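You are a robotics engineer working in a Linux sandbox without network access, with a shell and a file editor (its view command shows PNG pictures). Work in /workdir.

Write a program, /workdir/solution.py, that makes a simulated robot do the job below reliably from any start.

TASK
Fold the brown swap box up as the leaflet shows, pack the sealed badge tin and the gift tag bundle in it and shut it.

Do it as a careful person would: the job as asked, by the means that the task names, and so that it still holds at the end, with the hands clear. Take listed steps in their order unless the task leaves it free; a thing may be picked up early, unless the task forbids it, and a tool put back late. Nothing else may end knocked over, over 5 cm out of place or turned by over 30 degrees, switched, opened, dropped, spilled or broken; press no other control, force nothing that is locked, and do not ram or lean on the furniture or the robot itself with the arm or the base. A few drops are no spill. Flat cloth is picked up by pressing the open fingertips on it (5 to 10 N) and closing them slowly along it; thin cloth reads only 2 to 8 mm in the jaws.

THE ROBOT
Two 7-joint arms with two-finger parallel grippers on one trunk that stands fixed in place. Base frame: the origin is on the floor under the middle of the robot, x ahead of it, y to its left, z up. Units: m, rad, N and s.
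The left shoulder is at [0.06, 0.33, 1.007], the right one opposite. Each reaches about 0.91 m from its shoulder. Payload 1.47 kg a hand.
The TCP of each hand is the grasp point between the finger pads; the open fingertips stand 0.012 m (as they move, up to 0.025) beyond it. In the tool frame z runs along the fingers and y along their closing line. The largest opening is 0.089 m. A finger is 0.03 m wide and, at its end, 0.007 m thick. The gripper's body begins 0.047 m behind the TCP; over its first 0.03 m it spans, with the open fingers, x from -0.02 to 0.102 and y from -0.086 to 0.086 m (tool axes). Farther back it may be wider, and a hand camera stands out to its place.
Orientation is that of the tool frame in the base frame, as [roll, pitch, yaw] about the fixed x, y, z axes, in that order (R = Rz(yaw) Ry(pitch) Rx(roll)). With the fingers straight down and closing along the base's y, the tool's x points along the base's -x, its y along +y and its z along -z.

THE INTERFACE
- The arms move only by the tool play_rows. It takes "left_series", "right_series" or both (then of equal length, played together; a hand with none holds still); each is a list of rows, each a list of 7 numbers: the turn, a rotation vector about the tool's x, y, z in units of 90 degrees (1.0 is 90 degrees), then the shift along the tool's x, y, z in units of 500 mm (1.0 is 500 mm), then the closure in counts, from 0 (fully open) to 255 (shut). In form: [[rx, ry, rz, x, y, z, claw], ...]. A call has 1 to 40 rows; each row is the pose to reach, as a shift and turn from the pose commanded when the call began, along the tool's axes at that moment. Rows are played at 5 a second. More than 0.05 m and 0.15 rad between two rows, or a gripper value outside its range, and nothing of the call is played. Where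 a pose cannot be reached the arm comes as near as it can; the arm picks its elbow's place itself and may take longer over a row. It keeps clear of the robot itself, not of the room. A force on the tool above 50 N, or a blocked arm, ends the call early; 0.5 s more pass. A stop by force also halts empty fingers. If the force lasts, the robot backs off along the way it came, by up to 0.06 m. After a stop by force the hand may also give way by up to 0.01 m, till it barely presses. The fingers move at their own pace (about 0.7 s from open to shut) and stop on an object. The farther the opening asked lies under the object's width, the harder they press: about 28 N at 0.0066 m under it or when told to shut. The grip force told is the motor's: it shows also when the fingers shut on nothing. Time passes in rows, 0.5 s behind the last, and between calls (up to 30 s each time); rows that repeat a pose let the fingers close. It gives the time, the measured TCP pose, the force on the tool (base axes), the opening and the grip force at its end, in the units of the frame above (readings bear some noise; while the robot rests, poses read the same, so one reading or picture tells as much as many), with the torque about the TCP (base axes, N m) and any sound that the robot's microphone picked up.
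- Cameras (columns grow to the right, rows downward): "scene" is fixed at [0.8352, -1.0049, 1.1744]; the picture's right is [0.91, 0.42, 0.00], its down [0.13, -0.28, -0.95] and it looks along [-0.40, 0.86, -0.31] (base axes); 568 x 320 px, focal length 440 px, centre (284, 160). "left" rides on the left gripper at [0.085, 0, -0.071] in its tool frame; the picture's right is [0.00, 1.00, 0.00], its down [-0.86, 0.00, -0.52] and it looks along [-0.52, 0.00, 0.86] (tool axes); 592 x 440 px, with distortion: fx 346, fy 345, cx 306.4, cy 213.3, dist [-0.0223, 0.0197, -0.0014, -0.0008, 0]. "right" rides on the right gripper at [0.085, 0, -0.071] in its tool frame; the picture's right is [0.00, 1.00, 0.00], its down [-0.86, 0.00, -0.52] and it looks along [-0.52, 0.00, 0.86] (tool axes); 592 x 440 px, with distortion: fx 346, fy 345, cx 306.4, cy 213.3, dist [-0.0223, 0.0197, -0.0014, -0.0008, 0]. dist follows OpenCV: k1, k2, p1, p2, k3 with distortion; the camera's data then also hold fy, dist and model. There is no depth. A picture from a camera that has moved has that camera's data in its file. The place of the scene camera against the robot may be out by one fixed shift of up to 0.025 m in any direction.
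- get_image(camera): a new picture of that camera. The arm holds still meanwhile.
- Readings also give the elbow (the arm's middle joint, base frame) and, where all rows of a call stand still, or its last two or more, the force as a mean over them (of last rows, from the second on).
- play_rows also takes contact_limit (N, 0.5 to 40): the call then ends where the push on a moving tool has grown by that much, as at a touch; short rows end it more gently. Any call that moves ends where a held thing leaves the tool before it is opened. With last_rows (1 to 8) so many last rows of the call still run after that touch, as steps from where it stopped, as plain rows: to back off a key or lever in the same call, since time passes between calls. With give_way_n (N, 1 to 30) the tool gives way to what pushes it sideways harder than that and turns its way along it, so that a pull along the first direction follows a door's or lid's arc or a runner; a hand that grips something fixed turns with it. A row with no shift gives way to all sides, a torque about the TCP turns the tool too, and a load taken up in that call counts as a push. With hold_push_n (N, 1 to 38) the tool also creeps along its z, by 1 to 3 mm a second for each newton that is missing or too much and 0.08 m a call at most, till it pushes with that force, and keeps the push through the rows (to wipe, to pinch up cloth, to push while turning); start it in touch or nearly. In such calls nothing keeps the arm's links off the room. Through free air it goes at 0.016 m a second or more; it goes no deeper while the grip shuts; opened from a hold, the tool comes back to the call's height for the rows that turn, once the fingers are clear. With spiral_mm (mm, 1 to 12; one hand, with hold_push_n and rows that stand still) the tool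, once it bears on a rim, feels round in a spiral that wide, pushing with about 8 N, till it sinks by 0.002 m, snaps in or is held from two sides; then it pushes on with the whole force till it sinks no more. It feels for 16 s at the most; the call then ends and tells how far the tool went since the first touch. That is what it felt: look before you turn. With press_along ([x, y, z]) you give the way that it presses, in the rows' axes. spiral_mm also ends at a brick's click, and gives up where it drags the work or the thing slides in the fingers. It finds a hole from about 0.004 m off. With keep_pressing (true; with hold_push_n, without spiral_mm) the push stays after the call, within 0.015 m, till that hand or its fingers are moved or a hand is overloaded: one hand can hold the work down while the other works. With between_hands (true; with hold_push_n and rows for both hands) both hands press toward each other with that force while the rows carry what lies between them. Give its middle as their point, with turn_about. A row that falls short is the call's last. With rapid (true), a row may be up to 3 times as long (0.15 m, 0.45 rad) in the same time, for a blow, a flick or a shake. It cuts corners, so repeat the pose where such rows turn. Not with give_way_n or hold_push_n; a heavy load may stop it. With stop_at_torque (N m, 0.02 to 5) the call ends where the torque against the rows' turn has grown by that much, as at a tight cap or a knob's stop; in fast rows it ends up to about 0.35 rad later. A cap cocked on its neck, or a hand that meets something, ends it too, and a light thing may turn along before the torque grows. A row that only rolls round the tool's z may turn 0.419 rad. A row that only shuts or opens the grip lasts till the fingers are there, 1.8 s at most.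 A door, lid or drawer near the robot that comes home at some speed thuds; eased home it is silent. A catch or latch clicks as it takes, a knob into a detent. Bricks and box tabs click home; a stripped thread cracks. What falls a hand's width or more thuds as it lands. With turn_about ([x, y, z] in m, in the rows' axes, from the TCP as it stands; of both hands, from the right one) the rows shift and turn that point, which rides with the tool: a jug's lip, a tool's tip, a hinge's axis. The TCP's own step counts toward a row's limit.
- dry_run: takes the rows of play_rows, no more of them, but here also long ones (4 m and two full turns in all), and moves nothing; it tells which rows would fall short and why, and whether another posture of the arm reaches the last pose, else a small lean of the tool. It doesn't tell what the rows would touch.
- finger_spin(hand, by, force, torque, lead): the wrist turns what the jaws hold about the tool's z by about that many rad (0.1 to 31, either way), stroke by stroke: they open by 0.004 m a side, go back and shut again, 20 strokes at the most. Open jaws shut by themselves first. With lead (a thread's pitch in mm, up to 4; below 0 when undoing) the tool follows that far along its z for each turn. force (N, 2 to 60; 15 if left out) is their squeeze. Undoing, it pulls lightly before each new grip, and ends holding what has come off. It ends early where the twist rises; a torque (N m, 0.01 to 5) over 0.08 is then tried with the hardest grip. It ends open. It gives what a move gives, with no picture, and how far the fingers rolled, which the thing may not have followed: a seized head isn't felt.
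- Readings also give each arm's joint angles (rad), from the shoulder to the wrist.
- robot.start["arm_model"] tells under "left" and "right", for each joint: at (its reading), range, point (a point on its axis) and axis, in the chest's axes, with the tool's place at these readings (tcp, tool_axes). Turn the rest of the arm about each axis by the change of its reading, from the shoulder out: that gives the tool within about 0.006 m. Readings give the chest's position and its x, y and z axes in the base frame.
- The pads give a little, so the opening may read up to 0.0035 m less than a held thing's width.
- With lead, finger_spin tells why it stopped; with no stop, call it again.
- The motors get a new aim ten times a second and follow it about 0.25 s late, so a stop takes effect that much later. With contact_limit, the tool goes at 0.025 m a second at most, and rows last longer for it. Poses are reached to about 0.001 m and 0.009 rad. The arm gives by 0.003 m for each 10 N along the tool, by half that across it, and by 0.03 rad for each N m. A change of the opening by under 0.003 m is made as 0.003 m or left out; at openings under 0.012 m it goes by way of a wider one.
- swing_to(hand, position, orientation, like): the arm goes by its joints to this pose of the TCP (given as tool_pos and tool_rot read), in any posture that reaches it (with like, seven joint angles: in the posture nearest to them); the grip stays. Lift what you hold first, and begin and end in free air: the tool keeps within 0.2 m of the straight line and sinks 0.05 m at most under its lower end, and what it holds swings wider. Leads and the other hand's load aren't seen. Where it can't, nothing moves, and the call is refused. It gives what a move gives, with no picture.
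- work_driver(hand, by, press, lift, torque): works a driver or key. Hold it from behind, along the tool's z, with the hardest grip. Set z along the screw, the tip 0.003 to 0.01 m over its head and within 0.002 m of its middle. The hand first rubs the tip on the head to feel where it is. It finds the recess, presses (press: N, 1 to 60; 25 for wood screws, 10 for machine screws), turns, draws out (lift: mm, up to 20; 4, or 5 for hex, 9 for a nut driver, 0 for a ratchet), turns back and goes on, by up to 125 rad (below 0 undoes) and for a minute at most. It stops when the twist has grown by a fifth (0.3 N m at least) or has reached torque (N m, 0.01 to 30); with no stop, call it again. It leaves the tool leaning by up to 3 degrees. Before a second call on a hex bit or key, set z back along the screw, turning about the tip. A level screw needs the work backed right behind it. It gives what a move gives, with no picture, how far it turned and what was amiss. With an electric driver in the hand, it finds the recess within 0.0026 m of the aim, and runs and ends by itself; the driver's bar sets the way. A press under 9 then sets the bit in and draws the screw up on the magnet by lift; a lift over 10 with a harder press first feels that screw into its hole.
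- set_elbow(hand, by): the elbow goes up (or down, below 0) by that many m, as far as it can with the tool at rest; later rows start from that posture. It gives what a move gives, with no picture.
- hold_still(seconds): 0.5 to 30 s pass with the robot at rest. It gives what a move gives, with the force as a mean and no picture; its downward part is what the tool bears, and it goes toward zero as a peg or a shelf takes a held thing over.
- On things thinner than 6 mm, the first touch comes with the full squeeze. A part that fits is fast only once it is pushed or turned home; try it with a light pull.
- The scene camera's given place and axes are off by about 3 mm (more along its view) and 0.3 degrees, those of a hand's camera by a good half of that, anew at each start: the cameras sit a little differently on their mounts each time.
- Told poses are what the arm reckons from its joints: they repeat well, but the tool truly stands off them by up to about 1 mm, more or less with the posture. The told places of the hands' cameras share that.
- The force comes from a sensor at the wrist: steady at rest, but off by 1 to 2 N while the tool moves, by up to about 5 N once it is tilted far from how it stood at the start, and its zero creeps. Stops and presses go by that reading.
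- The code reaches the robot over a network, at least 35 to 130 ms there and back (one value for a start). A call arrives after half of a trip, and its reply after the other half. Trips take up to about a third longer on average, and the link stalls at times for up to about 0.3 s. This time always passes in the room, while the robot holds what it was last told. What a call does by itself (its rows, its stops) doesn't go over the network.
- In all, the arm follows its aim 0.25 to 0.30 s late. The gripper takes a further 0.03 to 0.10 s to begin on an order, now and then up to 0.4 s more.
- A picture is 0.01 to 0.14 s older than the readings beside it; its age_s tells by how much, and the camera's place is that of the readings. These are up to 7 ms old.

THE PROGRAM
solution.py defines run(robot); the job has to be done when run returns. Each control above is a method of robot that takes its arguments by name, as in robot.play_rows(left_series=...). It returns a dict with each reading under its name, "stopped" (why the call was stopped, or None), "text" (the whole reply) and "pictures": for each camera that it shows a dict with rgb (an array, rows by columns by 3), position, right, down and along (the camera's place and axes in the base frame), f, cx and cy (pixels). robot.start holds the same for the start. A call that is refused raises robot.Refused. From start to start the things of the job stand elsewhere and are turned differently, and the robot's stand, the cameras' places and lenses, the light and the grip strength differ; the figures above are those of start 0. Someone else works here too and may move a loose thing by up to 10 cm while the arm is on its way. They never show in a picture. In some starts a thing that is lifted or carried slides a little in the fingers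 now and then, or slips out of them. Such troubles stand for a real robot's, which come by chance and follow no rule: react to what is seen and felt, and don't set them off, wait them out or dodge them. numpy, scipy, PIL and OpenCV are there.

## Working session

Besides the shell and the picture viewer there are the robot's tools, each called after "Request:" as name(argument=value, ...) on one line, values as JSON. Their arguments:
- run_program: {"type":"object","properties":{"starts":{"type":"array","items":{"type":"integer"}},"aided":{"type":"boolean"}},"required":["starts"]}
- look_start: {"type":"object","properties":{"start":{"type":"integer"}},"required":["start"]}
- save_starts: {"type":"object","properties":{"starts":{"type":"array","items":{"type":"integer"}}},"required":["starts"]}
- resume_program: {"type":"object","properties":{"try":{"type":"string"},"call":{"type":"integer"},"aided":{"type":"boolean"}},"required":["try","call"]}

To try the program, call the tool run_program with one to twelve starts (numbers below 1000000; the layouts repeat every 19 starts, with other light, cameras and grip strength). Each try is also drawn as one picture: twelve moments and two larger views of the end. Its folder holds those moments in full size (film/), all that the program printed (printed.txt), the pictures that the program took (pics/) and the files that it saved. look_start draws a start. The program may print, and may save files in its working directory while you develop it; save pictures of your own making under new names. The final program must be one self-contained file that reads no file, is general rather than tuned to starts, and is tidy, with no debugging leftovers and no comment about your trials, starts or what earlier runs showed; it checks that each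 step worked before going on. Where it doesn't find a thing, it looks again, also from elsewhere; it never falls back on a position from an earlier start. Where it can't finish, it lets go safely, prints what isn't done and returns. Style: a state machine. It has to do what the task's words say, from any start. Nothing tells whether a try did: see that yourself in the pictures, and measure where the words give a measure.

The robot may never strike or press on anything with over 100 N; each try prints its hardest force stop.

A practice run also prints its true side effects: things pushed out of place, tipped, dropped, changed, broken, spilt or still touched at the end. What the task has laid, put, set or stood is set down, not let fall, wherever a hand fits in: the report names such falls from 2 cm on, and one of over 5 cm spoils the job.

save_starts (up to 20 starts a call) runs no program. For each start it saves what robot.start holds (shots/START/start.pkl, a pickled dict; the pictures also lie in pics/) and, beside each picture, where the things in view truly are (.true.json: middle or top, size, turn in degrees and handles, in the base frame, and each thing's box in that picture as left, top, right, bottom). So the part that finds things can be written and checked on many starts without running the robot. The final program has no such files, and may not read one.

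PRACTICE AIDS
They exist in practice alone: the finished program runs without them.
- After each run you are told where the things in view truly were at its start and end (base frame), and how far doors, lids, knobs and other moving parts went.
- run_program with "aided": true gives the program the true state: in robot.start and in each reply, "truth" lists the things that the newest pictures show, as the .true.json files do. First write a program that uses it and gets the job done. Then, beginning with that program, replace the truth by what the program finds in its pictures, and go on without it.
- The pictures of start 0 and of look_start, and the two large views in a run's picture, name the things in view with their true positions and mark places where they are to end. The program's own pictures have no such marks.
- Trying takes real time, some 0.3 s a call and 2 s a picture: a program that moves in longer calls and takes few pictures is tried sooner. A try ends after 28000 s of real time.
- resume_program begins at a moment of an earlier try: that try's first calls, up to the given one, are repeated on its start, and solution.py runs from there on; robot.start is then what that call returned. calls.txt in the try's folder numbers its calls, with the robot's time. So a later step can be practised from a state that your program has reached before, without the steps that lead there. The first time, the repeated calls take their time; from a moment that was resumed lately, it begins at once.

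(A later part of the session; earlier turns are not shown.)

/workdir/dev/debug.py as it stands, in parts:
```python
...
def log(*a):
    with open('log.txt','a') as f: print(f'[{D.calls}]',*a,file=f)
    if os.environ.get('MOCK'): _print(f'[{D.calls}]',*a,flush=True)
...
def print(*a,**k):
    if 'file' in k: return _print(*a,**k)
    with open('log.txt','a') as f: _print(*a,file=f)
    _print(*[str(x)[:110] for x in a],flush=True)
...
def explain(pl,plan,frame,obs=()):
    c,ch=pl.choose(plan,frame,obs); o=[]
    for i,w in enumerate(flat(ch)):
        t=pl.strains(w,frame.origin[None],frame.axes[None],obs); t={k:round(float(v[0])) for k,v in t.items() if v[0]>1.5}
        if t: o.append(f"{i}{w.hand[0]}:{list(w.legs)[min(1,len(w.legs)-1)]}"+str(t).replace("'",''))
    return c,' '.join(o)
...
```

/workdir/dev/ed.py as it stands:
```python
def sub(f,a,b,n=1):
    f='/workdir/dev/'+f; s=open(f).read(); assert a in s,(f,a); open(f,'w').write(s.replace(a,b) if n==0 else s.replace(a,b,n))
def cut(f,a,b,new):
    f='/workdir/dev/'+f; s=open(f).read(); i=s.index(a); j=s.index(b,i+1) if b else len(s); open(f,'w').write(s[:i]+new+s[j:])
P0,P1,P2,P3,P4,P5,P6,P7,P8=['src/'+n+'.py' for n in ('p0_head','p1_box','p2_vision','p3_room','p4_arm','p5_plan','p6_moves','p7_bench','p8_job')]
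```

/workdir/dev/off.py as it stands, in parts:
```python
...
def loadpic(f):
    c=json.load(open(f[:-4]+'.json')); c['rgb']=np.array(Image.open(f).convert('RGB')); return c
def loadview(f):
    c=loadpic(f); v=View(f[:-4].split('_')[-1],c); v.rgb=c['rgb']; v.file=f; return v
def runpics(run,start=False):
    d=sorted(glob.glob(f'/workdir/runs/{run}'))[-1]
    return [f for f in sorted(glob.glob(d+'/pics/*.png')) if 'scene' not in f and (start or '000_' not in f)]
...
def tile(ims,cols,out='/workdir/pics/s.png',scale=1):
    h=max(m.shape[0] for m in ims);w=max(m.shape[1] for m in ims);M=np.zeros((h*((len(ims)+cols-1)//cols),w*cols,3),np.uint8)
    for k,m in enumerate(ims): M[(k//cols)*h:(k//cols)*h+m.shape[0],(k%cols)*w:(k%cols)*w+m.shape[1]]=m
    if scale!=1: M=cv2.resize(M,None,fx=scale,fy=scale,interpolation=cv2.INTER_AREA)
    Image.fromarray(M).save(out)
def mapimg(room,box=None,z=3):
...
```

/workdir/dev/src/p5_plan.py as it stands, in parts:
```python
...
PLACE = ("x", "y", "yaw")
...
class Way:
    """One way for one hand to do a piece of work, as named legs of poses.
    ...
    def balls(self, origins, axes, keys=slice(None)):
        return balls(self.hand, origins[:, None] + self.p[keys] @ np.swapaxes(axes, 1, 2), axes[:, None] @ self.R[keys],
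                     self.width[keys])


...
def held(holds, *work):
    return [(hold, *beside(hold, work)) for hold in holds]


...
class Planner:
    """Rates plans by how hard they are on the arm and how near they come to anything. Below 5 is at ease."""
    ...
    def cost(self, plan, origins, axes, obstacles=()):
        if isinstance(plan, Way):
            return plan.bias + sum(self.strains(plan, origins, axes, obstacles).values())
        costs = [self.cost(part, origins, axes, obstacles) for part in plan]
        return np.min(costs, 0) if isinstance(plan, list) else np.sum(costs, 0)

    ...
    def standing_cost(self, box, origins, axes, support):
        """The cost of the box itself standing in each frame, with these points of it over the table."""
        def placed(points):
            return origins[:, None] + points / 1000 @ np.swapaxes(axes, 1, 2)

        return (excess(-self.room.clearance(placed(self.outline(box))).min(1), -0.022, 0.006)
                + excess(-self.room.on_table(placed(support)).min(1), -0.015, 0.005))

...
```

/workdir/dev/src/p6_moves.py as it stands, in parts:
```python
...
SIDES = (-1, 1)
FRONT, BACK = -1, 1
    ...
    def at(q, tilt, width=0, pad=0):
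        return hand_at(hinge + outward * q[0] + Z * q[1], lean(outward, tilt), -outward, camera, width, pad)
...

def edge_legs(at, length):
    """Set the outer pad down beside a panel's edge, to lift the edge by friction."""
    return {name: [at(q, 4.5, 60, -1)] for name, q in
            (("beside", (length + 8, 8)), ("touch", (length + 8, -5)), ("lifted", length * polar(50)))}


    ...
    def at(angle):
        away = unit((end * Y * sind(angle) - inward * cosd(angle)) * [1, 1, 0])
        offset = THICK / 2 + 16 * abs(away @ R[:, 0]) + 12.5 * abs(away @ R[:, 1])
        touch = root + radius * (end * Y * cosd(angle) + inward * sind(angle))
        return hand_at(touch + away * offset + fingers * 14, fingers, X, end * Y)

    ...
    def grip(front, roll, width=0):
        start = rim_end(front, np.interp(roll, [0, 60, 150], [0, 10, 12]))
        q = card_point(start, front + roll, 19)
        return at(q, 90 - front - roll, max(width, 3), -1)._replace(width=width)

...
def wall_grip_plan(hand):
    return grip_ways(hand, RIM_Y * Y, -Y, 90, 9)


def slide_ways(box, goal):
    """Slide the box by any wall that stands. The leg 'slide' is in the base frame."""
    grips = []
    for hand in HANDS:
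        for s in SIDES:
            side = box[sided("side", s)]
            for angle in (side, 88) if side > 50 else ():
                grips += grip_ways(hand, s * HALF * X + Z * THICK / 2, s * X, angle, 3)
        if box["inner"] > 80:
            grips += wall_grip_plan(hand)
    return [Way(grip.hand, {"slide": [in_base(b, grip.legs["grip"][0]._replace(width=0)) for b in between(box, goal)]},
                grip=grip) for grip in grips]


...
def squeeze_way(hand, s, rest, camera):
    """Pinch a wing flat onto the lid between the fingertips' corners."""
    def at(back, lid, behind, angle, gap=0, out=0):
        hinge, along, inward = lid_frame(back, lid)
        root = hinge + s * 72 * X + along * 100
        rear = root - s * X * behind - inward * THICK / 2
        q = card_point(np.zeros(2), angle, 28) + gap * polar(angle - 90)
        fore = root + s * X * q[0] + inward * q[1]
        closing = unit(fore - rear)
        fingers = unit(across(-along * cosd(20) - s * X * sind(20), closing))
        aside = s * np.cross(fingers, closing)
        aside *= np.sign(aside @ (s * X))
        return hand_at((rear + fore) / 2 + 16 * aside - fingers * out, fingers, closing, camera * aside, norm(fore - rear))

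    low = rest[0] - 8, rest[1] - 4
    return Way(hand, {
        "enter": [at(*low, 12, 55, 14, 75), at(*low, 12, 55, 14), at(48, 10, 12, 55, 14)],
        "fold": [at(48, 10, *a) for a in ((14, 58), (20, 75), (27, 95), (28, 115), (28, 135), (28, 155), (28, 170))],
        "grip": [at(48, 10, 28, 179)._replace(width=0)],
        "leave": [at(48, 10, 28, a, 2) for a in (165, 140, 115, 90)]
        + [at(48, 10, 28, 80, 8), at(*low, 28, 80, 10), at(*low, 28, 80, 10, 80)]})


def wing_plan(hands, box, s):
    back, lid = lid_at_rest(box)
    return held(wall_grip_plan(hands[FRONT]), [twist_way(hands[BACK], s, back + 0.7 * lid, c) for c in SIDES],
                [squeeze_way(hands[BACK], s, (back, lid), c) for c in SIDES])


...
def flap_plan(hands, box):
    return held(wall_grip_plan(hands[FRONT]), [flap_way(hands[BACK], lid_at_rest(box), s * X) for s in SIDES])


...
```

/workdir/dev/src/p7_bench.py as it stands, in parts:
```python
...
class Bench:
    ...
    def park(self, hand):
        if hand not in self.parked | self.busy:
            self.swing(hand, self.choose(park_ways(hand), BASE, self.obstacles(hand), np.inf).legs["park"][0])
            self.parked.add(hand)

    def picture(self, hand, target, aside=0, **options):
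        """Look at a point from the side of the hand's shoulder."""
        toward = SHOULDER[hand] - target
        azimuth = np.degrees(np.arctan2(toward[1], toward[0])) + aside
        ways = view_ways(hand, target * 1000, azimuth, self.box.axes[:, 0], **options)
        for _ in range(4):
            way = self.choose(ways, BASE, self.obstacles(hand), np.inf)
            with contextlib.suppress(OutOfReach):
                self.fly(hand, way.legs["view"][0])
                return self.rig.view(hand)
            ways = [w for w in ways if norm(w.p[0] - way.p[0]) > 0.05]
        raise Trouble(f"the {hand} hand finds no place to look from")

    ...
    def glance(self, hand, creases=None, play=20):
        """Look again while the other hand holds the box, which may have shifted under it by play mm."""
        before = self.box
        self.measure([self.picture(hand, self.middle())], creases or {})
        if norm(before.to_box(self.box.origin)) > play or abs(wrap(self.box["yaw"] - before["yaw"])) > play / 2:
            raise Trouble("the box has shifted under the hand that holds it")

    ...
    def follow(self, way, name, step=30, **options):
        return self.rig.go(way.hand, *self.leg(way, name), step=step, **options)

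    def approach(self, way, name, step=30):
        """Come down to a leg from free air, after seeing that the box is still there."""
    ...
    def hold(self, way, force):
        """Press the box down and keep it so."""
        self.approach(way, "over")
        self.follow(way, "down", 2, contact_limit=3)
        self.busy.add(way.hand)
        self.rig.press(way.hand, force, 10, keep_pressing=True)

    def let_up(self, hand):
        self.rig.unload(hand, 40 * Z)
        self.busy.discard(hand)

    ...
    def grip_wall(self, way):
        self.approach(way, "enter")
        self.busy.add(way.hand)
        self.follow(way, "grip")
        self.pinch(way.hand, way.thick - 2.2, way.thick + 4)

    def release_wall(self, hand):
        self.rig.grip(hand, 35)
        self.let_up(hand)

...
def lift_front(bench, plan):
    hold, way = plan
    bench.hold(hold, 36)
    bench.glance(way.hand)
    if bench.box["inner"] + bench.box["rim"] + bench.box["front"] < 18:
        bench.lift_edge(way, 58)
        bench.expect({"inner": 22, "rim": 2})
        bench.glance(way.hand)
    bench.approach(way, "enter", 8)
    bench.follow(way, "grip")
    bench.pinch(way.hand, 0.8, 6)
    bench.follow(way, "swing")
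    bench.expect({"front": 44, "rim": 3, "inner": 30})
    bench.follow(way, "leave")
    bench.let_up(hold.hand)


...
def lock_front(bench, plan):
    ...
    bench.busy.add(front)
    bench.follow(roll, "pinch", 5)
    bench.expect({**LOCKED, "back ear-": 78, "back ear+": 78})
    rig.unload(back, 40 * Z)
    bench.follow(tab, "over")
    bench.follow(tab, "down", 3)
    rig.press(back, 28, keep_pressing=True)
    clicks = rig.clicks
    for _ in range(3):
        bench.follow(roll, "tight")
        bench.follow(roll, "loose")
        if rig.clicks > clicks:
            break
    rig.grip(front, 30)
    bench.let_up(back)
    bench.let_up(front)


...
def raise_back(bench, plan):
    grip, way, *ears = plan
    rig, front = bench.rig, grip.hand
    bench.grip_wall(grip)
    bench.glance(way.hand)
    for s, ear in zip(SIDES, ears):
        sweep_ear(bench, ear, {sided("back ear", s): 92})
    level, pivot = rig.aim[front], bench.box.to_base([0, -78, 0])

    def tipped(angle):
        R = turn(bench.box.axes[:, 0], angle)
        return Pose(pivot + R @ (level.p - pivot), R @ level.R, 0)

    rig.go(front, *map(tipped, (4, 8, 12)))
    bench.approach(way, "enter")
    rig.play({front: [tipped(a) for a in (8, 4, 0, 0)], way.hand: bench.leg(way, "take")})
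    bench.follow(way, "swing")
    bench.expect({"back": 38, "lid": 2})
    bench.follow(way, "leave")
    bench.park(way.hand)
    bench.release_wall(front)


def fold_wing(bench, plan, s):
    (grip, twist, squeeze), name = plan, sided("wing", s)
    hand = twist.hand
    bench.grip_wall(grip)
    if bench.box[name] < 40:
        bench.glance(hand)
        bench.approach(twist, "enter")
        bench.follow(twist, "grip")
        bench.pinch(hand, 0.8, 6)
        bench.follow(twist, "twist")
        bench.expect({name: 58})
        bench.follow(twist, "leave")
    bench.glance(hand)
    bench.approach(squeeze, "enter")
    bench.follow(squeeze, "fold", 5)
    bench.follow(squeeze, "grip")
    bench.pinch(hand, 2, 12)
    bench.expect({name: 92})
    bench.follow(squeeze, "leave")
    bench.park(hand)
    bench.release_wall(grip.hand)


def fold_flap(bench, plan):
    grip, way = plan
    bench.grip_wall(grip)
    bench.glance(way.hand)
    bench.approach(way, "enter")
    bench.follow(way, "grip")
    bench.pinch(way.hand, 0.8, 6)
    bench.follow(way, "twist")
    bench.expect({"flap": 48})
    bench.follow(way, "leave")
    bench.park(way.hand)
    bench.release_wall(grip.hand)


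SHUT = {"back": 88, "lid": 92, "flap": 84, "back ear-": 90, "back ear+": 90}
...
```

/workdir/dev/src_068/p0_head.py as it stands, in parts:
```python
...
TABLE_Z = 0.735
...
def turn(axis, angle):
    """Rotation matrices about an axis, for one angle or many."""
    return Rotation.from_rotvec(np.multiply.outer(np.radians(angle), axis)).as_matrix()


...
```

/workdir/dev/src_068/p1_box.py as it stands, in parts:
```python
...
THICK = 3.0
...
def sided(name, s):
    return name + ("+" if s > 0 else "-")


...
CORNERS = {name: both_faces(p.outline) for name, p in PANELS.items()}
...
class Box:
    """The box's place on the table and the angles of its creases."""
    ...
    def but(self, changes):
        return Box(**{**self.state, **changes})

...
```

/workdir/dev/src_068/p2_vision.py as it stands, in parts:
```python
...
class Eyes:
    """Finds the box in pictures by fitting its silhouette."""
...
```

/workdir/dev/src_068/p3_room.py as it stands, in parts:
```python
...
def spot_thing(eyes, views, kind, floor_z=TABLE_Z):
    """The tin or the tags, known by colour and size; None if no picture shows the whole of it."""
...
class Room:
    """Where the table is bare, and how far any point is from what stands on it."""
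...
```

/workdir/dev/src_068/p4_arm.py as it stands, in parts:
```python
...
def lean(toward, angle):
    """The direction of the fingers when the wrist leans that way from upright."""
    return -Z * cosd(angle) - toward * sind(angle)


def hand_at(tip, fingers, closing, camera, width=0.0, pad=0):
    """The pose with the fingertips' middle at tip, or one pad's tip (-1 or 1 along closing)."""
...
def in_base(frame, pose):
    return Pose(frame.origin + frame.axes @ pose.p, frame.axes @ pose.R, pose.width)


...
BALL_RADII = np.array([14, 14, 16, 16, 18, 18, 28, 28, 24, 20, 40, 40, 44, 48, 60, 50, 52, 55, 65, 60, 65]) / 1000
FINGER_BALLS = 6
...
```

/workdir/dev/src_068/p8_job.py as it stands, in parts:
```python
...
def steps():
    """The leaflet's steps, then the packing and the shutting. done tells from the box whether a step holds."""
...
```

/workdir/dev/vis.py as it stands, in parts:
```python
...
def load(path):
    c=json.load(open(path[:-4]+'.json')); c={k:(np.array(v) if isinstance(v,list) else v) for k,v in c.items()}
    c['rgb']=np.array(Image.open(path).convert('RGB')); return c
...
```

```bash
cd /workdir/dev
python3 - <<'E'
exec(open('ed.py').read())
sub(P7,"    for _ in range(3):\n        bench.follow(roll, \"tight\")","    for _ in range(4):\n        bench.follow(roll, \"tight\")")
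sub(P6,"""        if box["inner"] > 80:
            grips += wall_grip_plan(hand)
""","")
sub(P6,"def edge_legs(at, length):","""def floor_plan(hand):
    \"\"\"Pin the floor down between the standing walls.\"\"\"
    return [Way(hand, {name: [hand_at((0, y, z), lean(-Y, tilt), np.cross(Z, camera), camera) for z in heights]
                       for name, heights in (("over", (65, 14)), ("down", (-2,)))})
            for camera, y, tilt in ((-Y, -30, 12), (Y, -30, 12), (-X, -22, 3), (X, -22, 3))]


def edge_legs(at, length):""")
sub(P6,"return held(wall_grip_plan(hands[FRONT]), [twist_way","return held(floor_plan(hands[FRONT]), [twist_way")
sub(P6,"return held(wall_grip_plan(hands[FRONT]), [flap_way","return held(floor_plan(hands[FRONT]), [flap_way")
sub(P7,"""    (grip, twist, squeeze), name = plan, sided("wing", s)
    hand = twist.hand
    bench.grip_wall(grip)""","""    (hold, twist, squeeze), name = plan, sided("wing", s)
    hand = twist.hand
    bench.hold(hold, 26)""")
sub(P7,"""    bench.park(hand)
    bench.release_wall(grip.hand)""","""    bench.park(hand)
    bench.let_up(hold.hand)""")
sub(P7,"""    grip, way = plan
    bench.grip_wall(grip)
    bench.glance(way.hand)
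    bench.approach(way, "enter")
    bench.follow(way, "grip")""","""    hold, way = plan
    bench.hold(hold, 26)
    bench.glance(way.hand)
    bench.approach(way, "enter")
    bench.follow(way, "grip")""")
sub(P7,"""    bench.park(way.hand)
    bench.release_wall(grip.hand)


SHUT""","""    bench.park(way.hand)
    bench.let_up(hold.hand)


SHUT""")
E
cat t10.py; cat off.py | head -50; cat mock.py
```

```text
# cost of each step over places, no room
exec(open('off.py').read()); exec(open('debug.py').read())
pl=Planner(None)
for hands,yaws in (({BACK:'left',FRONT:'right'},(-45,-25,0,25)),):
  for st in steps():
    if not st.plan: continue
    plan=st.plan(hands,Box())
    print('##',st.name)
    for yaw in yaws:
        g=np.mgrid[0.36:0.66:0.03,-0.3:0.11:0.1].reshape(2,-1).T
        c=pl.cost(plan,np.c_[g,np.full(len(g),TABLE_Z)],turn(Z,np.full(len(g),yaw))).reshape(-1,5)
        print(f'{yaw:4d}',' | '.join(''.join('.' if v<3 else 'o' if v<8 else 'x' if v<30 else '#' for v in col) for col in c.T), explain(pl,plan,Box(0.52,0,yaw))[1])
import sys,glob,json,time,pickle
from PIL import Image
SRC='/workdir/dev/src/'
exec(''.join(open(f).read() for f in sorted(glob.glob(SRC+'p*.py'))))
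NAME={'left side':'side-','right side':'side+','left front ear':'front ear-','right front ear':'front ear+','left back ear':'back ear-','right back ear':'back ear+','front wall':'front','wall top':'rim','inner wall':'inner','back wall':'back','lid':'lid','left lid wing':'wing-','right lid wing':'wing+','lid flap':'flap'}
def loadpic(f):
    c=json.load(open(f[:-4]+'.json')); c['rgb']=np.array(Image.open(f).convert('RGB')); return c
def loadview(f):
    c=loadpic(f); v=View(f[:-4].split('_')[-1],c); v.rgb=c['rgb']; v.file=f; return v
def runpics(run,start=False):
    d=sorted(glob.glob(f'/workdir/runs/{run}'))[-1]
    return [f for f in sorted(glob.glob(d+'/pics/*.png')) if 'scene' not in f and (start or '000_' not in f)]
def truebox(T):
    b=T['brown swap box']; c=np.array(b['centre']); a=np.radians(b['yaw'])
    loc={'left side':(-76.5,0),'right side':(76.5,0),'front wall':(0,-76.5),'back wall':(0,76.5)}
    A=[(0,0)];B=[c[:2]]
    for n,l in loc.items():
        if 'brown swap box '+n in T: A.append(l);B.append(T['brown swap box '+n]['pivot'][:2])
    A=np.array(A)/1000;B=np.array(B); ma=A.mean(0);mb=B.mean(0)
    if len(A)>=4:
        a0=A-ma;b0=B-mb; a2=np.arctan2((a0[:,0]*b0[:,1]-a0[:,1]*b0[:,0]).sum(),(a0*b0).sum()); a+=0.5*((a2-a+np.pi)%(2*np.pi)-np.pi)
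    o=mb-turn(Z,np.degrees(a))[:2,:2]@ma
    return Box(o[0],o[1],np.degrees(a),**{v:T['brown swap box '+k]['now'] for k,v in NAME.items() if 'brown swap box '+k in T})
def overlay(eyes,v,box,reach=3,z=2):
    im=np.clip(np.exp(v.log)-4,0,255).astype(np.uint8); im[v.hidden]=im[v.hidden]//2+np.array([0,0,70],np.uint8)
    im=cv2.resize(im,None,fx=z,fy=z,interpolation=cv2.INTER_CUBIC)
    i,n,o=eyes.edges(v,box,reach); p=eyes.pixels(v,box.cloud())[i]
    for a,b in zip(p,o): cv2.circle(im,tuple(np.round((a+0.5)*z-0.5).astype(int).tolist()),1,(0,255,0) if abs(b)<1.5 else (255,0,0),-1)
    return im
def tile(ims,cols,out='/workdir/pics/s.png',scale=1):
    h=max(m.shape[0] for m in ims);w=max(m.shape[1] for m in ims);M=np.zeros((h*((len(ims)+cols-1)//cols),w*cols,3),np.uint8)
    for k,m in enumerate(ims): M[(k//cols)*h:(k//cols)*h+m.shape[0],(k%cols)*w:(k%cols)*w+m.shape[1]]=m
    if scale!=1: M=cv2.resize(M,None,fx=scale,fy=scale,interpolation=cv2.INTER_AREA)
    Image.fromarray(M).save(out)
def mapimg(room,box=None,z=3):
    im=np.zeros(room.table.shape+(3,),np.uint8); im[room.table]=90
    h=room.height; c=cv2.applyColorMap(np.clip(h/0.4*255,0,255).astype(np.uint8),cv2.COLORMAP_JET)[...,::-1]; im[h>0]=c[h>0]
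    im=cv2.resize(im,None,fx=z,fy=z,interpolation=cv2.INTER_NEAREST)
    px=lambda P: np.round((((np.atleast_2d(P)-room.CORNER)/room.CELL+0.5)*z)[:,1::-1]).astype(np.int32)
    for b,col in (box or []):
        for c in b.folded(CORNERS): cv2.polylines(im,[px(b.to_base(c))],True,col,1)
    return im,px
# kinematic dry run: mock.py RUNGLOB  (room from that run's survey pictures)
import sys,os
exec(open('/workdir/dev/off.py').read()); exec(open('/workdir/dev/debug.py').read())
np.set_printoptions(precision=3,suppress=True,linewidth=200)
class Refused(Exception): pass
class Mock:
    Refused=Refused
    def __init__(s,k):
        s.start=pickle.load(open(f'/workdir/shots/{k}/start.pkl','rb')); s.r={a:b for a,b in s.start.items() if a not in('pictures','truth')}; s.r.update(text='',stopped=None); s.hold=0
    def out(s): return dict(s.r)
    def swing_to(s,hand,position,orientation,like):
        s.r[hand+'_tool_pos']=position; s.r[hand+'_tool_rot']=orientation; s.r['clock']+=2; return s.out()
    def play_rows(s,**k):
        for h in HANDS:
            rows=k.get(h+'_series')
            if not rows: continue
            assert len(rows)<=40
            a=np.vstack([np.zeros(7),rows]); assert norm(np.diff(a[:,3:6],axis=0)).max()*0.5<=0.05
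            Rs=Rotation.from_rotvec(a[:,:3]*np.pi/2); assert (Rs[:-1].inv()*Rs[1:]).magnitude().max()<=0.15
            R=Rotation.from_euler('xyz',s.r[h+'_tool_rot']); s.r[h+'_tool_pos']=s.r[h+'_tool_pos']+R.apply(a[-1,3:6]*0.5); s.r[h+'_tool_rot']=(R*Rs[-1]).as_euler('xyz')
            w=0.0887*(1-a[-1,6]/255); s.r[h+'_width']=w+(0.005 if 0.04<w<0.048 else 0)
            s.r[h+'_wrist_force']=-k.get('hold_push_n',0)*R.apply(k.get('press_along',[0,0,1]))
            s.r['clock']+=0.5+len(rows)/5
        return s.out()
for run_ in sys.argv[1:]:
    k=int(run_.split('start')[1]); print('#########',k); os.makedirs('/tmp/mock',exist_ok=True); os.chdir('/tmp/mock'); os.environ['MOCK']='1'
    V=[loadview(f) for f in runpics(run_)][:8]; it=iter(V)
    def view(self,hand):
        v=next(it,V[0]) if not D.job.hands else V[0]; v.index=0; v.call=0; return v
    Rig.view=view; Bench.measure=lambda *a: None; Eyes.agreement=lambda *a: 1; Bench.pinch=lambda self,h,*a: self.rig.grip(h,0)
    Job.sight=lambda self,h,t,z: t._replace(origin=np.r_[t.origin[:2],z])
    if not hasattr(Job,'_st'): Job._st=Job.spot_things
    Job.spot_things=lambda self,v,k: None if self.hands else Job._st(self,v,k)
    D.calls=0; t=time.time(); run(Mock(k%19)); print('cpu',time.time()-t)
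```

```bash
cd /workdir/dev; cat > t12.py <<'E'
# t12.py RUN call : map of the room, and best places for the step due at that call
exec(open('off.py').read()); exec(open('debug.py').read())
def loadjob(folder,call):
    d=pickle.load(open(f'/workdir/runs/{folder}/job_{call}.pkl','rb'))
    room=Room.__new__(Room); room.__dict__.update({k:(v.astype(float) if v.ndim==3 else v) for k,v in pickle.load(open(f'/workdir/runs/{folder}/room.pkl','rb')).items()})
    return d,room,Box(**d['box']),steps()[-d['todo']:]
if __name__=='__main__':
  d,room,box,todo=loadjob(sys.argv[1],int(sys.argv[2])); pl=Planner(room); hands=d['hands']
  g=np.mgrid[0.3:0.72:0.02,-0.6:0.25:0.02,d['heading']-70:d['heading']+71:10].reshape(3,-1).T
  O,A=np.c_[g[:,:2],np.full(len(g),TABLE_Z)],turn(Z,g[:,2])
  sup=np.vstack([CORNERS['floor']])*[1,1,0]
  st=pl.standing_cost(box,O,A,sup); ok=st<5; g,O,A,st=g[ok],O[ok],A[ok],st[ok]; print(len(g))
  shown=[]
  for s in todo:
    if not s.plan: continue
    plan=s.plan(hands,box); c=st+pl.cost(plan,O,A); i=np.argmin(c); b=box.but(dict(zip(PLACE,g[i])))
    print(s.name,'n<5:',(c<5).sum(),'n<15:',(c<15).sum(),np.round(g[i],2),round(c[i],1),explain(pl,plan,b)[1]); shown.append(b)
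  im,px=mapimg(room,[(box,(255,255,255)),(shown[0],(0,255,0))],4); Image.fromarray(im[::-1,::-1]).save('/workdir/pics/s.png')
E
time python3 t12.py 069_start9 554
```

```text
2228
fold the left wing n<5: 0 n<15: 0 [ 5.8e-01 -1.2e-01  1.3e+02] 88.7 2r:fold{table: 87}
fold the right wing n<5: 6 n<15: 18 [ 6.0e-01 -1.0e-01  1.7e+02] 0.0 
fold the flap n<5: 84 n<15: 148 [ 4.2e-01 -1.0e-01  1.8e+02] 0.0 
shut the lid n<5: 99 n<15: 144 [ 4.0e-01 -1.2e-01  1.8e+02] 0.0 
real	0m12.008s
user	0m9.599s
sys	0m2.344s
```

View /workdir/pics/s.png

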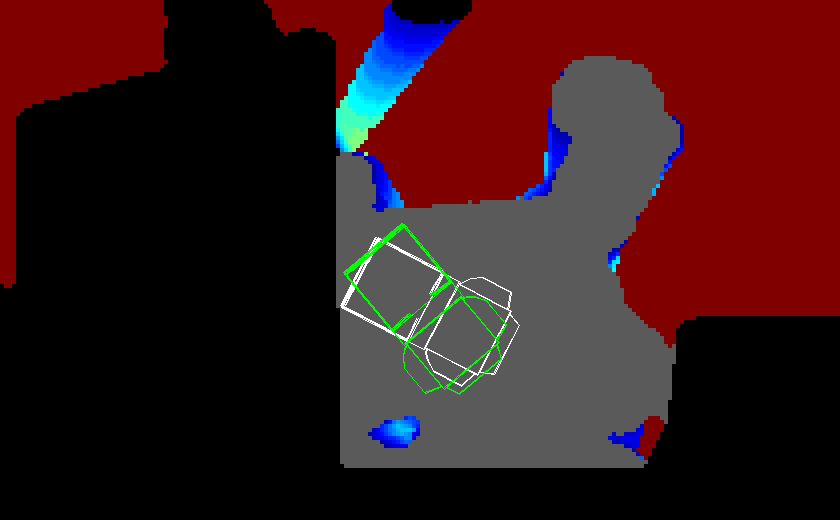

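```bash
cd /workdir/dev; cat > t13.py <<'E'
exec(open('t12.py').read().split("if __name__")[0])
np.set_printoptions(precision=0,suppress=True,linewidth=220)
for hand,b in (('right',Box(0.55,-0.11,180)),('left',Box(0.55,-0.05,0))):
 for s in SIDES:
  for c in SIDES:
    w=squeeze_way(hand,s,(36,0),c); poses=[in_base(b,p) for l in w.legs.values() for p in l]
    C,J,W=balls(hand,*(np.array(v) for v in zip(*poses)))
    low=(C[...,2]-BALL_RADII-TABLE_Z)[:,FINGER_BALLS:]*1000
    print(hand,s,c,'j7',J[[0,1,2,4,6,8,10,12,14,16,17],6],'low',low.min(1)[[0,1,2,4,6,8,10,12,14,16,17]],low.min(0).argmin()+6)
E
python3 t13.py; python3 -c "
import pickle;s=pickle.load(open('/workdir/shots/9/start.pkl','rb'));print([j['range'] for j in s['arm_model']['right']['joints']] if 'joints' in s['arm_model']['right'] else s['arm_model']['right'])"
```

```text
right -1 -1 j7 [-154. -159. -141. -162. -173.  171.  162.  179. -161. -169. -163.] low [ 67.  45. 152. 146. 146. 146. 147. 146. 147.  43.  63.] 6
right -1 1 j7 [ 26.  21.  39.  18.   7.  -9. -18.  -1.  19.  11.  17.] low [  0. -22. 116. 117. 123. 137. 147. 130. 116. -15.   6.] 8
right 1 -1 j7 [-136. -139. -113.  -97.  -86.  -67.  -52.  -76.  -97. -129. -126.] low [ 67.  45. 152. 146. 146. 146. 147. 146. 147.  43.  63.] 7
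right 1 1 j7 [ 44.  41.  67.  83.  94. 113. 128. 104.  83.  51.  54.] low [  0. -22. 116. 117. 123. 137. 147. 130. 116. -15.   6.] 8
left -1 -1 j7 [-138. -141. -102.  -89.  -80.  -62.  -48.  -71.  -90. -132. -129.] low [ 67.  45. 152. 146. 146. 146. 147. 146. 147.  43.  63.] 6
left -1 1 j7 [ 42.  39.  78.  91. 100. 118. 132. 109.  90.  48.  51.] low [  0. -22. 116. 117. 123. 137. 147. 130. 116. -15.   6.] 8
left 1 -1 j7 [-159. -161. -132. -154. -164. -179.  172. -172. -153. -171. -169.] low [ 67.  45. 152. 146. 146. 146. 147. 146. 147.  43.  63.] 7
left 1 1 j7 [21. 19. 48. 26. 16.  1. -8.  8. 27.  9. 11.] low [  0. -22. 116. 117. 123. 137. 147. 130. 116. -15.   6.] 8
{'at': [-1.18002, -0.54699, 0.66602, 2.4117, 0.35238, 1.19834, 2.4206], 'range': [[-3.05433, 3.05433], [-2.02458, 2.05949], [-3.05433, 3.05433], [-0.05236, 3.15905], [-3.05433, 3.05433], [-1.65806, 3.10669], [-3.05433, 3.05433]], 'point': [[0.06, -0.33, 0.0], [0.06, -0.33, 0.0], [0.0019, -0.1891, 0.2502], [0.0454, -0.2093, 0.2717], [0.3223, -0.4176, 0.2149], [0.3223, -0.4176, 0.2149], [0.3794, -0.4678, 0.1179]], 'axis': [[0.0, 0.0, 1.0], [0.9246, 0.3809, 0.0], [-0.1981, 0.4809, 0.8541], [0.526, 0.7874, -0.3214], [0.6991, -0.6155, -0.3638], [0.6608, 0.7505, 0.0001], [0.0002, 0.0, -1.0]], 'slides': [False, False, False, False, False, False, False], 'tcp': [0.3794, -0.4678, -0.0319], 'tool_axes': [[-1.0, 0.0009, -0.0002], [0.0009, 1.0, 0.0], [0.0002, 0.0, -1.0]]}
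```

```bash
cd /workdir/dev; python3 - <<'E'
exec(open('ed.py').read())
sub(P6,"def at(back, lid, behind, angle, gap=0, out=0):","def at(back, lid, behind, angle, gap=0, drop=0, out=0):")
sub(P6,"rear = root - s * X * behind - inward * THICK / 2","rear = root - s * X * behind - inward * (THICK / 2 + drop)")
sub(P6,"low = rest[0] - 8, rest[1] - 4","low = rest[0] - 2, rest[1]")
sub(P6,"[at(*low, 12, 55, 14, 75), at(*low, 12, 55, 14), at(48, 10, 12, 55, 14)]","[at(*low, 12, 55, 14, 13, 75), at(*low, 12, 55, 14, 13), at(48, 10, 12, 55, 14)]")
sub(P6,"[at(48, 10, 28, 80, 8), at(*low, 28, 80, 10), at(*low, 28, 80, 10, 80)]","[at(48, 10, 28, 80, 8), at(*low, 28, 80, 10, 10), at(*low, 28, 80, 10, 10, 80)]")
E
python3 t13.py | cut -c1-200 | sed -n '2p;4p'; python3 t12.py 069_start9 554; cat > t14.py <<'E'
exec(open('t12.py').read().split("if __name__")[0])
d,room,box,todo=loadjob(sys.argv[1],int(sys.argv[2])); pl=Planner(room)
for s in todo[:int(sys.argv[3])]:
  if not s.plan: continue
  plan=s.plan(d['hands'],box)
  for p in eval(sys.argv[4]): print(s.name[-12:],p,*explain(pl,plan,box.but(dict(zip(PLACE,p)))))
E
python3 t14.py 069_start9 554 2 "[(0.42,-0.1,180),(0.5,-0.1,180),(0.55,-0.1,180),(0.5,-0.2,180),(0.5,-0.12,150),(0.5,-0.12,210)]"
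```

```text
right -1 1 j7 [ 18.  13.  39.  18.   7.  -9. -18.  -1.  19.   7.  12.] low [ 47.  16. 116. 117. 123. 137. 147. 130. 116.  24.  56.] 8
right 1 1 j7 [ 59.  56.  67.  83.  94. 113. 128. 104.  83.  61.  64.] low [ 47.  16. 116. 117. 123. 137. 147. 130. 116.  24.  56.] 8
2228
fold the left wing n<5: 15 n<15: 36 [ 5.6e-01 -1.2e-01  1.3e+02] 0.0 
fold the right wing n<5: 30 n<15: 53 [ 6.0e-01 -1.2e-01  1.7e+02] 0.0 
fold the flap n<5: 84 n<15: 148 [ 4.2e-01 -1.0e-01  1.8e+02] 0.0 
shut the lid n<5: 99 n<15: 144 [ 4.0e-01 -1.2e-01  1.8e+02] 0.0 
he left wing (0.42, -0.1, 180) 75.47217789142167 1r:grip{room: 34} 2r:fold{room: 41}
he left wing (0.5, -0.1, 180) 82.65306122448978 1r:grip{room: 41} 2r:fold{room: 41}
he left wing (0.55, -0.1, 180) 82.97972690333444 1r:grip{room: 41} 2r:fold{room: 41}
he left wing (0.5, -0.2, 180) 85.19507296832433 1r:grip{room: 41} 2r:fold{reach: 3, room: 41}
he left wing (0.5, -0.12, 150) 22.265651987698938 2r:fold{room: 22}
he left wing (0.5, -0.12, 210) 24872.299551377855 1r:grip{reach: 6021, room: 41} 2r:fold{reach: 18768, room: 41}
e right wing (0.42, -0.1, 180) 46.02808881428664 1r:grip{room: 2} 2r:fold{reach: 3, room: 41}
e right wing (0.5, -0.1, 180) 6.157814611718391 2r:fold{room: 6}
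e right wing (0.55, -0.1, 180) 1.4855885117305825 
e right wing (0.5, -0.2, 180) 60.27794644589822 1r:grip{room: 19} 2r:fold{room: 41}
e right wing (0.5, -0.12, 150) 74.78969861118307 1r:grip{reach: 12} 2r:fold{reach: 15, wrist: 6, trunk: 42}
e right wing (0.5, -0.12, 210) 82.65306122448978 1r:grip{room: 41} 2r:fold{room: 41}
```

```bash
cd /workdir/dev; python3 - <<'E'
exec(open('off.py').read())
f=runpics('069_start9')
tile([np.array(Image.open('/workdir/runs/069_start9/pics/000_scene.png').convert('RGB'))]+[loadpic(x)['rgb'] for x in (f[1],f[4],f[5])],2)
E
```

```text
(no output)
```

View /workdir/pics/s.png

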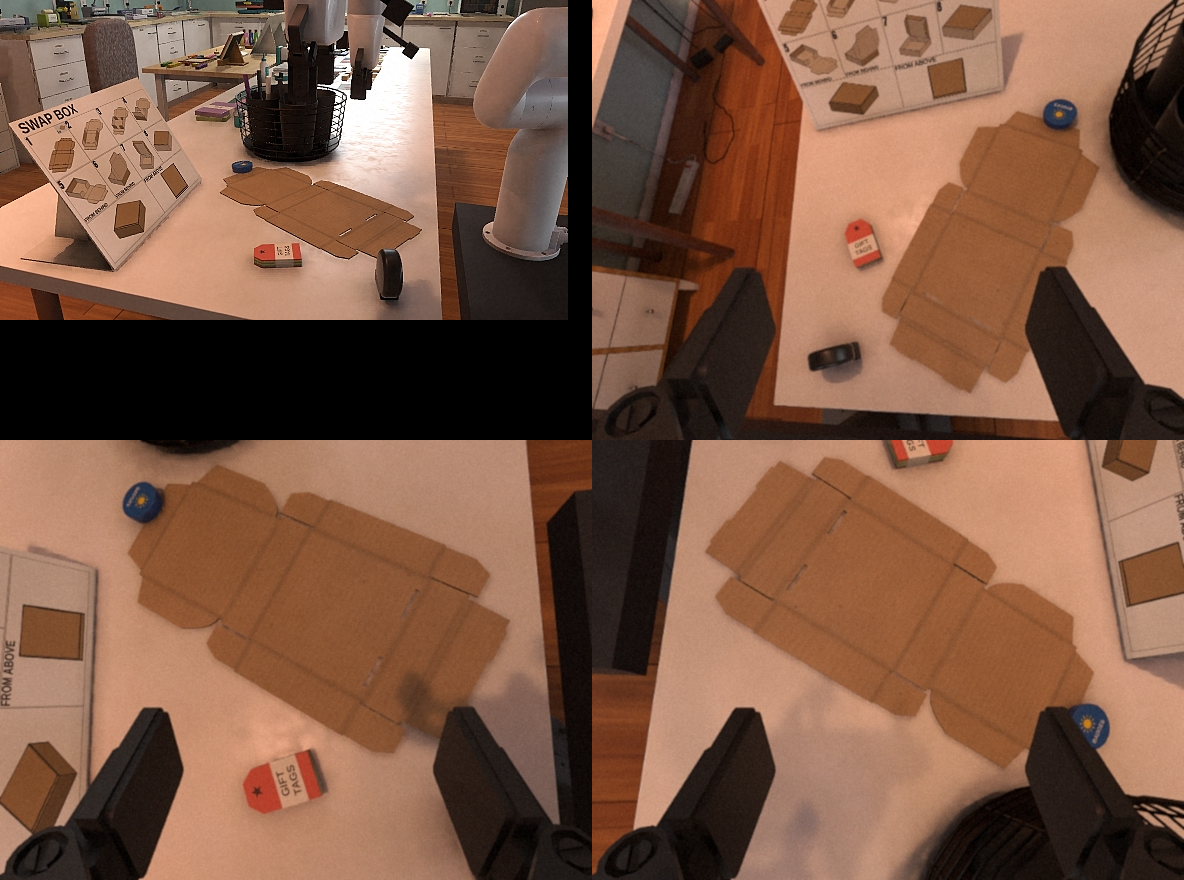

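```bash
cd /workdir/runs; awk '/== pack the tags/{f=1} f' 069_start10/log.txt | cut -c1-150 | head -30; awk '/== pack the tin/{f=1} f' 069_start2/log.txt | cut -c1-150 | head -12; ls 069_start10/pics | tail -22 | tr '\n' ' '
```

```text
[640] == pack the tags  t=1343
[640]   transfer tags right tilt 0 cost 0.0 [0.36  0.099] 0 -> [ 0.558 -0.205] 15
[655]     done
[662]   see r89+l90 m=0.93 err(-1.4,0.3,-0.1) BE+ 93/86 WT 86/75 IW 94/103
[662] == pack the tin  t=1384
[662]   transfer tin left tilt 30 cost 5.5 [0.817 0.033] 253 -> [0.61  0.175] 0
Trying to pack the tin: the tin is gone from its place
[666] == recover 
[674]   see l92+r93 m=0.92 err(-1.3,0.3,-0.0) WT 86/75 IW 94/103
[674] == pack the tin  t=1404 tin unknown
[678]   transfer tin left tilt 30 cost 5.5 [0.817 0.032] 244 -> [0.61  0.175] 0
Trying to pack the tin: the tin is gone from its place
[683] == recover 
[691]   see l97+r98 m=0.93 err(-1.3,0.3,-0.0) BE+ 93/86 WT 86/75 IW 94/103
[691] == pack the tin  t=1436 tin unknown
[695]   transfer tin left tilt 12 cost 2343.7 [0.817 0.031] 243 -> [ 0.614 -0.189] 285
Trying to pack the tin: the tin cannot be reached
[695] == recover 
[701]   see l101+r102 m=0.94 err(-1.2,0.3,-0.0) WT 86/75 IW 94/103
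[701] == pack the tin  t=1459
[701]   transfer tin left tilt 12 cost 2348.1 [0.817 0.031] 243 -> [ 0.614 -0.189] 285
Trying to pack the tin: the tin cannot be reached
[701] == recover 
[706]   see r103+l104 m=0.94 err(-1.4,0.4,-0.1) WT 86/75 IW 94/103
[706] == pack the tin  t=1467
[706]   transfer tin left tilt 12 cost 2339.3 [0.817 0.031] 243 -> [ 0.614 -0.188] 285
Trying to pack the tin: the tin cannot be reached
[706] == recover 
[711]   see l105+r106 m=0.93 err(-1.1,0.4,-0.0) WT 86/75 IW 94/103
[711] == pack the tin  t=1474
[604] == pack the tin  t=1257
[604]   transfer tin right tilt 45 cost 14.0 [ 0.879 -0.065] 268 -> [0.61 0.25] 0
Trying to pack the tin: the tin is gone from its place
[609] == recover 
[617]   see r89+l90 m=0.79 err(1.0,0.2,0.0) BE- 78/87 BE+ 78/86 WT 86/78 W- 84/93 FL 92/48
[617] == pack the tin  t=1281
[617]   transfer tin right tilt 45 cost 13.0 [ 0.879 -0.065] 270 -> [0.61 0.25] 0
Trying to pack the tin: the tin is gone from its place
[622] == recover 
[630]   see r92+l93 m=0.80 err(1.1,0.1,0.1) BE- 78/87 BE+ 78/86 WT 86/78 W- 83/93 FL 94/48
[630] == pack the tin  t=1305
[630]   transfer tin right tilt 12 cost 8633.3 [ 0.879 -0.065] 291 -> [ 0.691 -0.114] 283
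744_left.json 744_left.png 749_left.json 749_left.png 752_right.json 752_right.png 754_left.json 754_left.png 756_right.json 756_right.png 759_left.json 759_left.png 762_right.json 762_right.png 764_right.json 764_right.png 767_left.json 767_left.png 769_left.json 769_left.png 773_right.json 773_right.png 
```

```bash
cd /workdir/dev; python3 - <<'E'
exec(open('off.py').read())
ims=[]
for r,i in (('069_start10',90),('069_start2',87)):
    f=runpics(r)[i]; v=loadview(f); print(f, np.round(v.eye,3), spot_thing(Eyes(),[v],'tin'))
    im=v.rgb.copy(); ims+= [im,np.dstack([v.blue*255]*3).astype(np.uint8)]
tile(ims,2,scale=0.75)
E
```

```text
/workdir/runs/069_start10/pics/726_left.png [0.846 0.023 0.945] None
/workdir/runs/069_start2/pics/669_right.png [ 0.879 -0.067  0.95 ] None
```

View /workdir/pics/s.png

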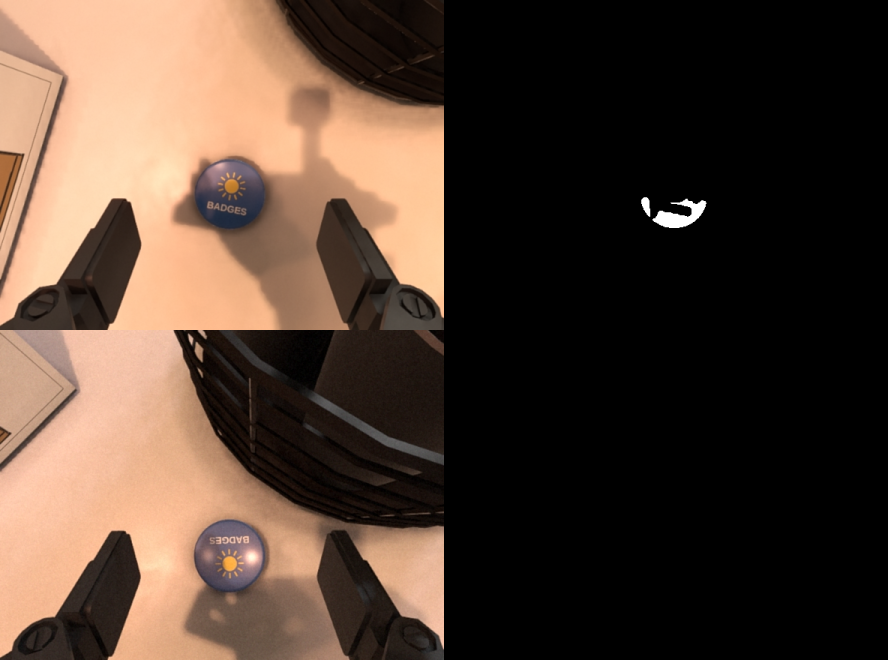

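```bash
cd /workdir/dev; cat > t15.py <<'E'
exec(open('off.py').read())
def chans(v):
    light, red, yellow = v.log[..., 1], -np.diff(v.log)[..., 0], -np.diff(v.log)[..., 1]
    white = (light > np.percentile(light, 98) - 0.5) & (yellow < 0.36) & (red < 0.48) & (red > 0.1)
    return [c - np.median(c[white]) for c in (light, red, yellow)]
ims=[]
for r,i in (('069_start10',90),('069_start2',87),('069_start9',1)):
    f=runpics(r)[i]; v=loadview(f); l,rd,y=chans(v)
    ims+=[np.dstack([np.clip(128+c*k,0,255)]*3).astype(np.uint8) for c,k in ((rd,300),(y,300))]+[np.dstack([((y<-0.12)&(rd+y<-0.16)&(l>-2.0))*255,v.blue*255,0*y]).astype(np.uint8)]
    if i>1:
        c={90:(308,258),87:(306,301)}[i]; yy,xx=np.indices(l.shape); m=np.hypot(xx-c[0],yy-c[1])<44
        print([np.round(np.percentile(a[m],[10,30,50,70,85]),2) for a in (l,rd,y)])
tile(ims,3,scale=0.6)
E
python3 t15.py
```

```text
[array([-1.45, -1.22, -0.99, -0.69, -0.52]), array([-0.47, -0.24, -0.13, -0.05, -0.  ]), array([-0.56, -0.47, -0.38, -0.29, -0.18])]
[array([-0.85, -0.64, -0.55, -0.39, -0.18]), array([-0.15, -0.09, -0.05, -0.02,  0.  ]), array([-0.37, -0.32, -0.26, -0.18, -0.11])]
```

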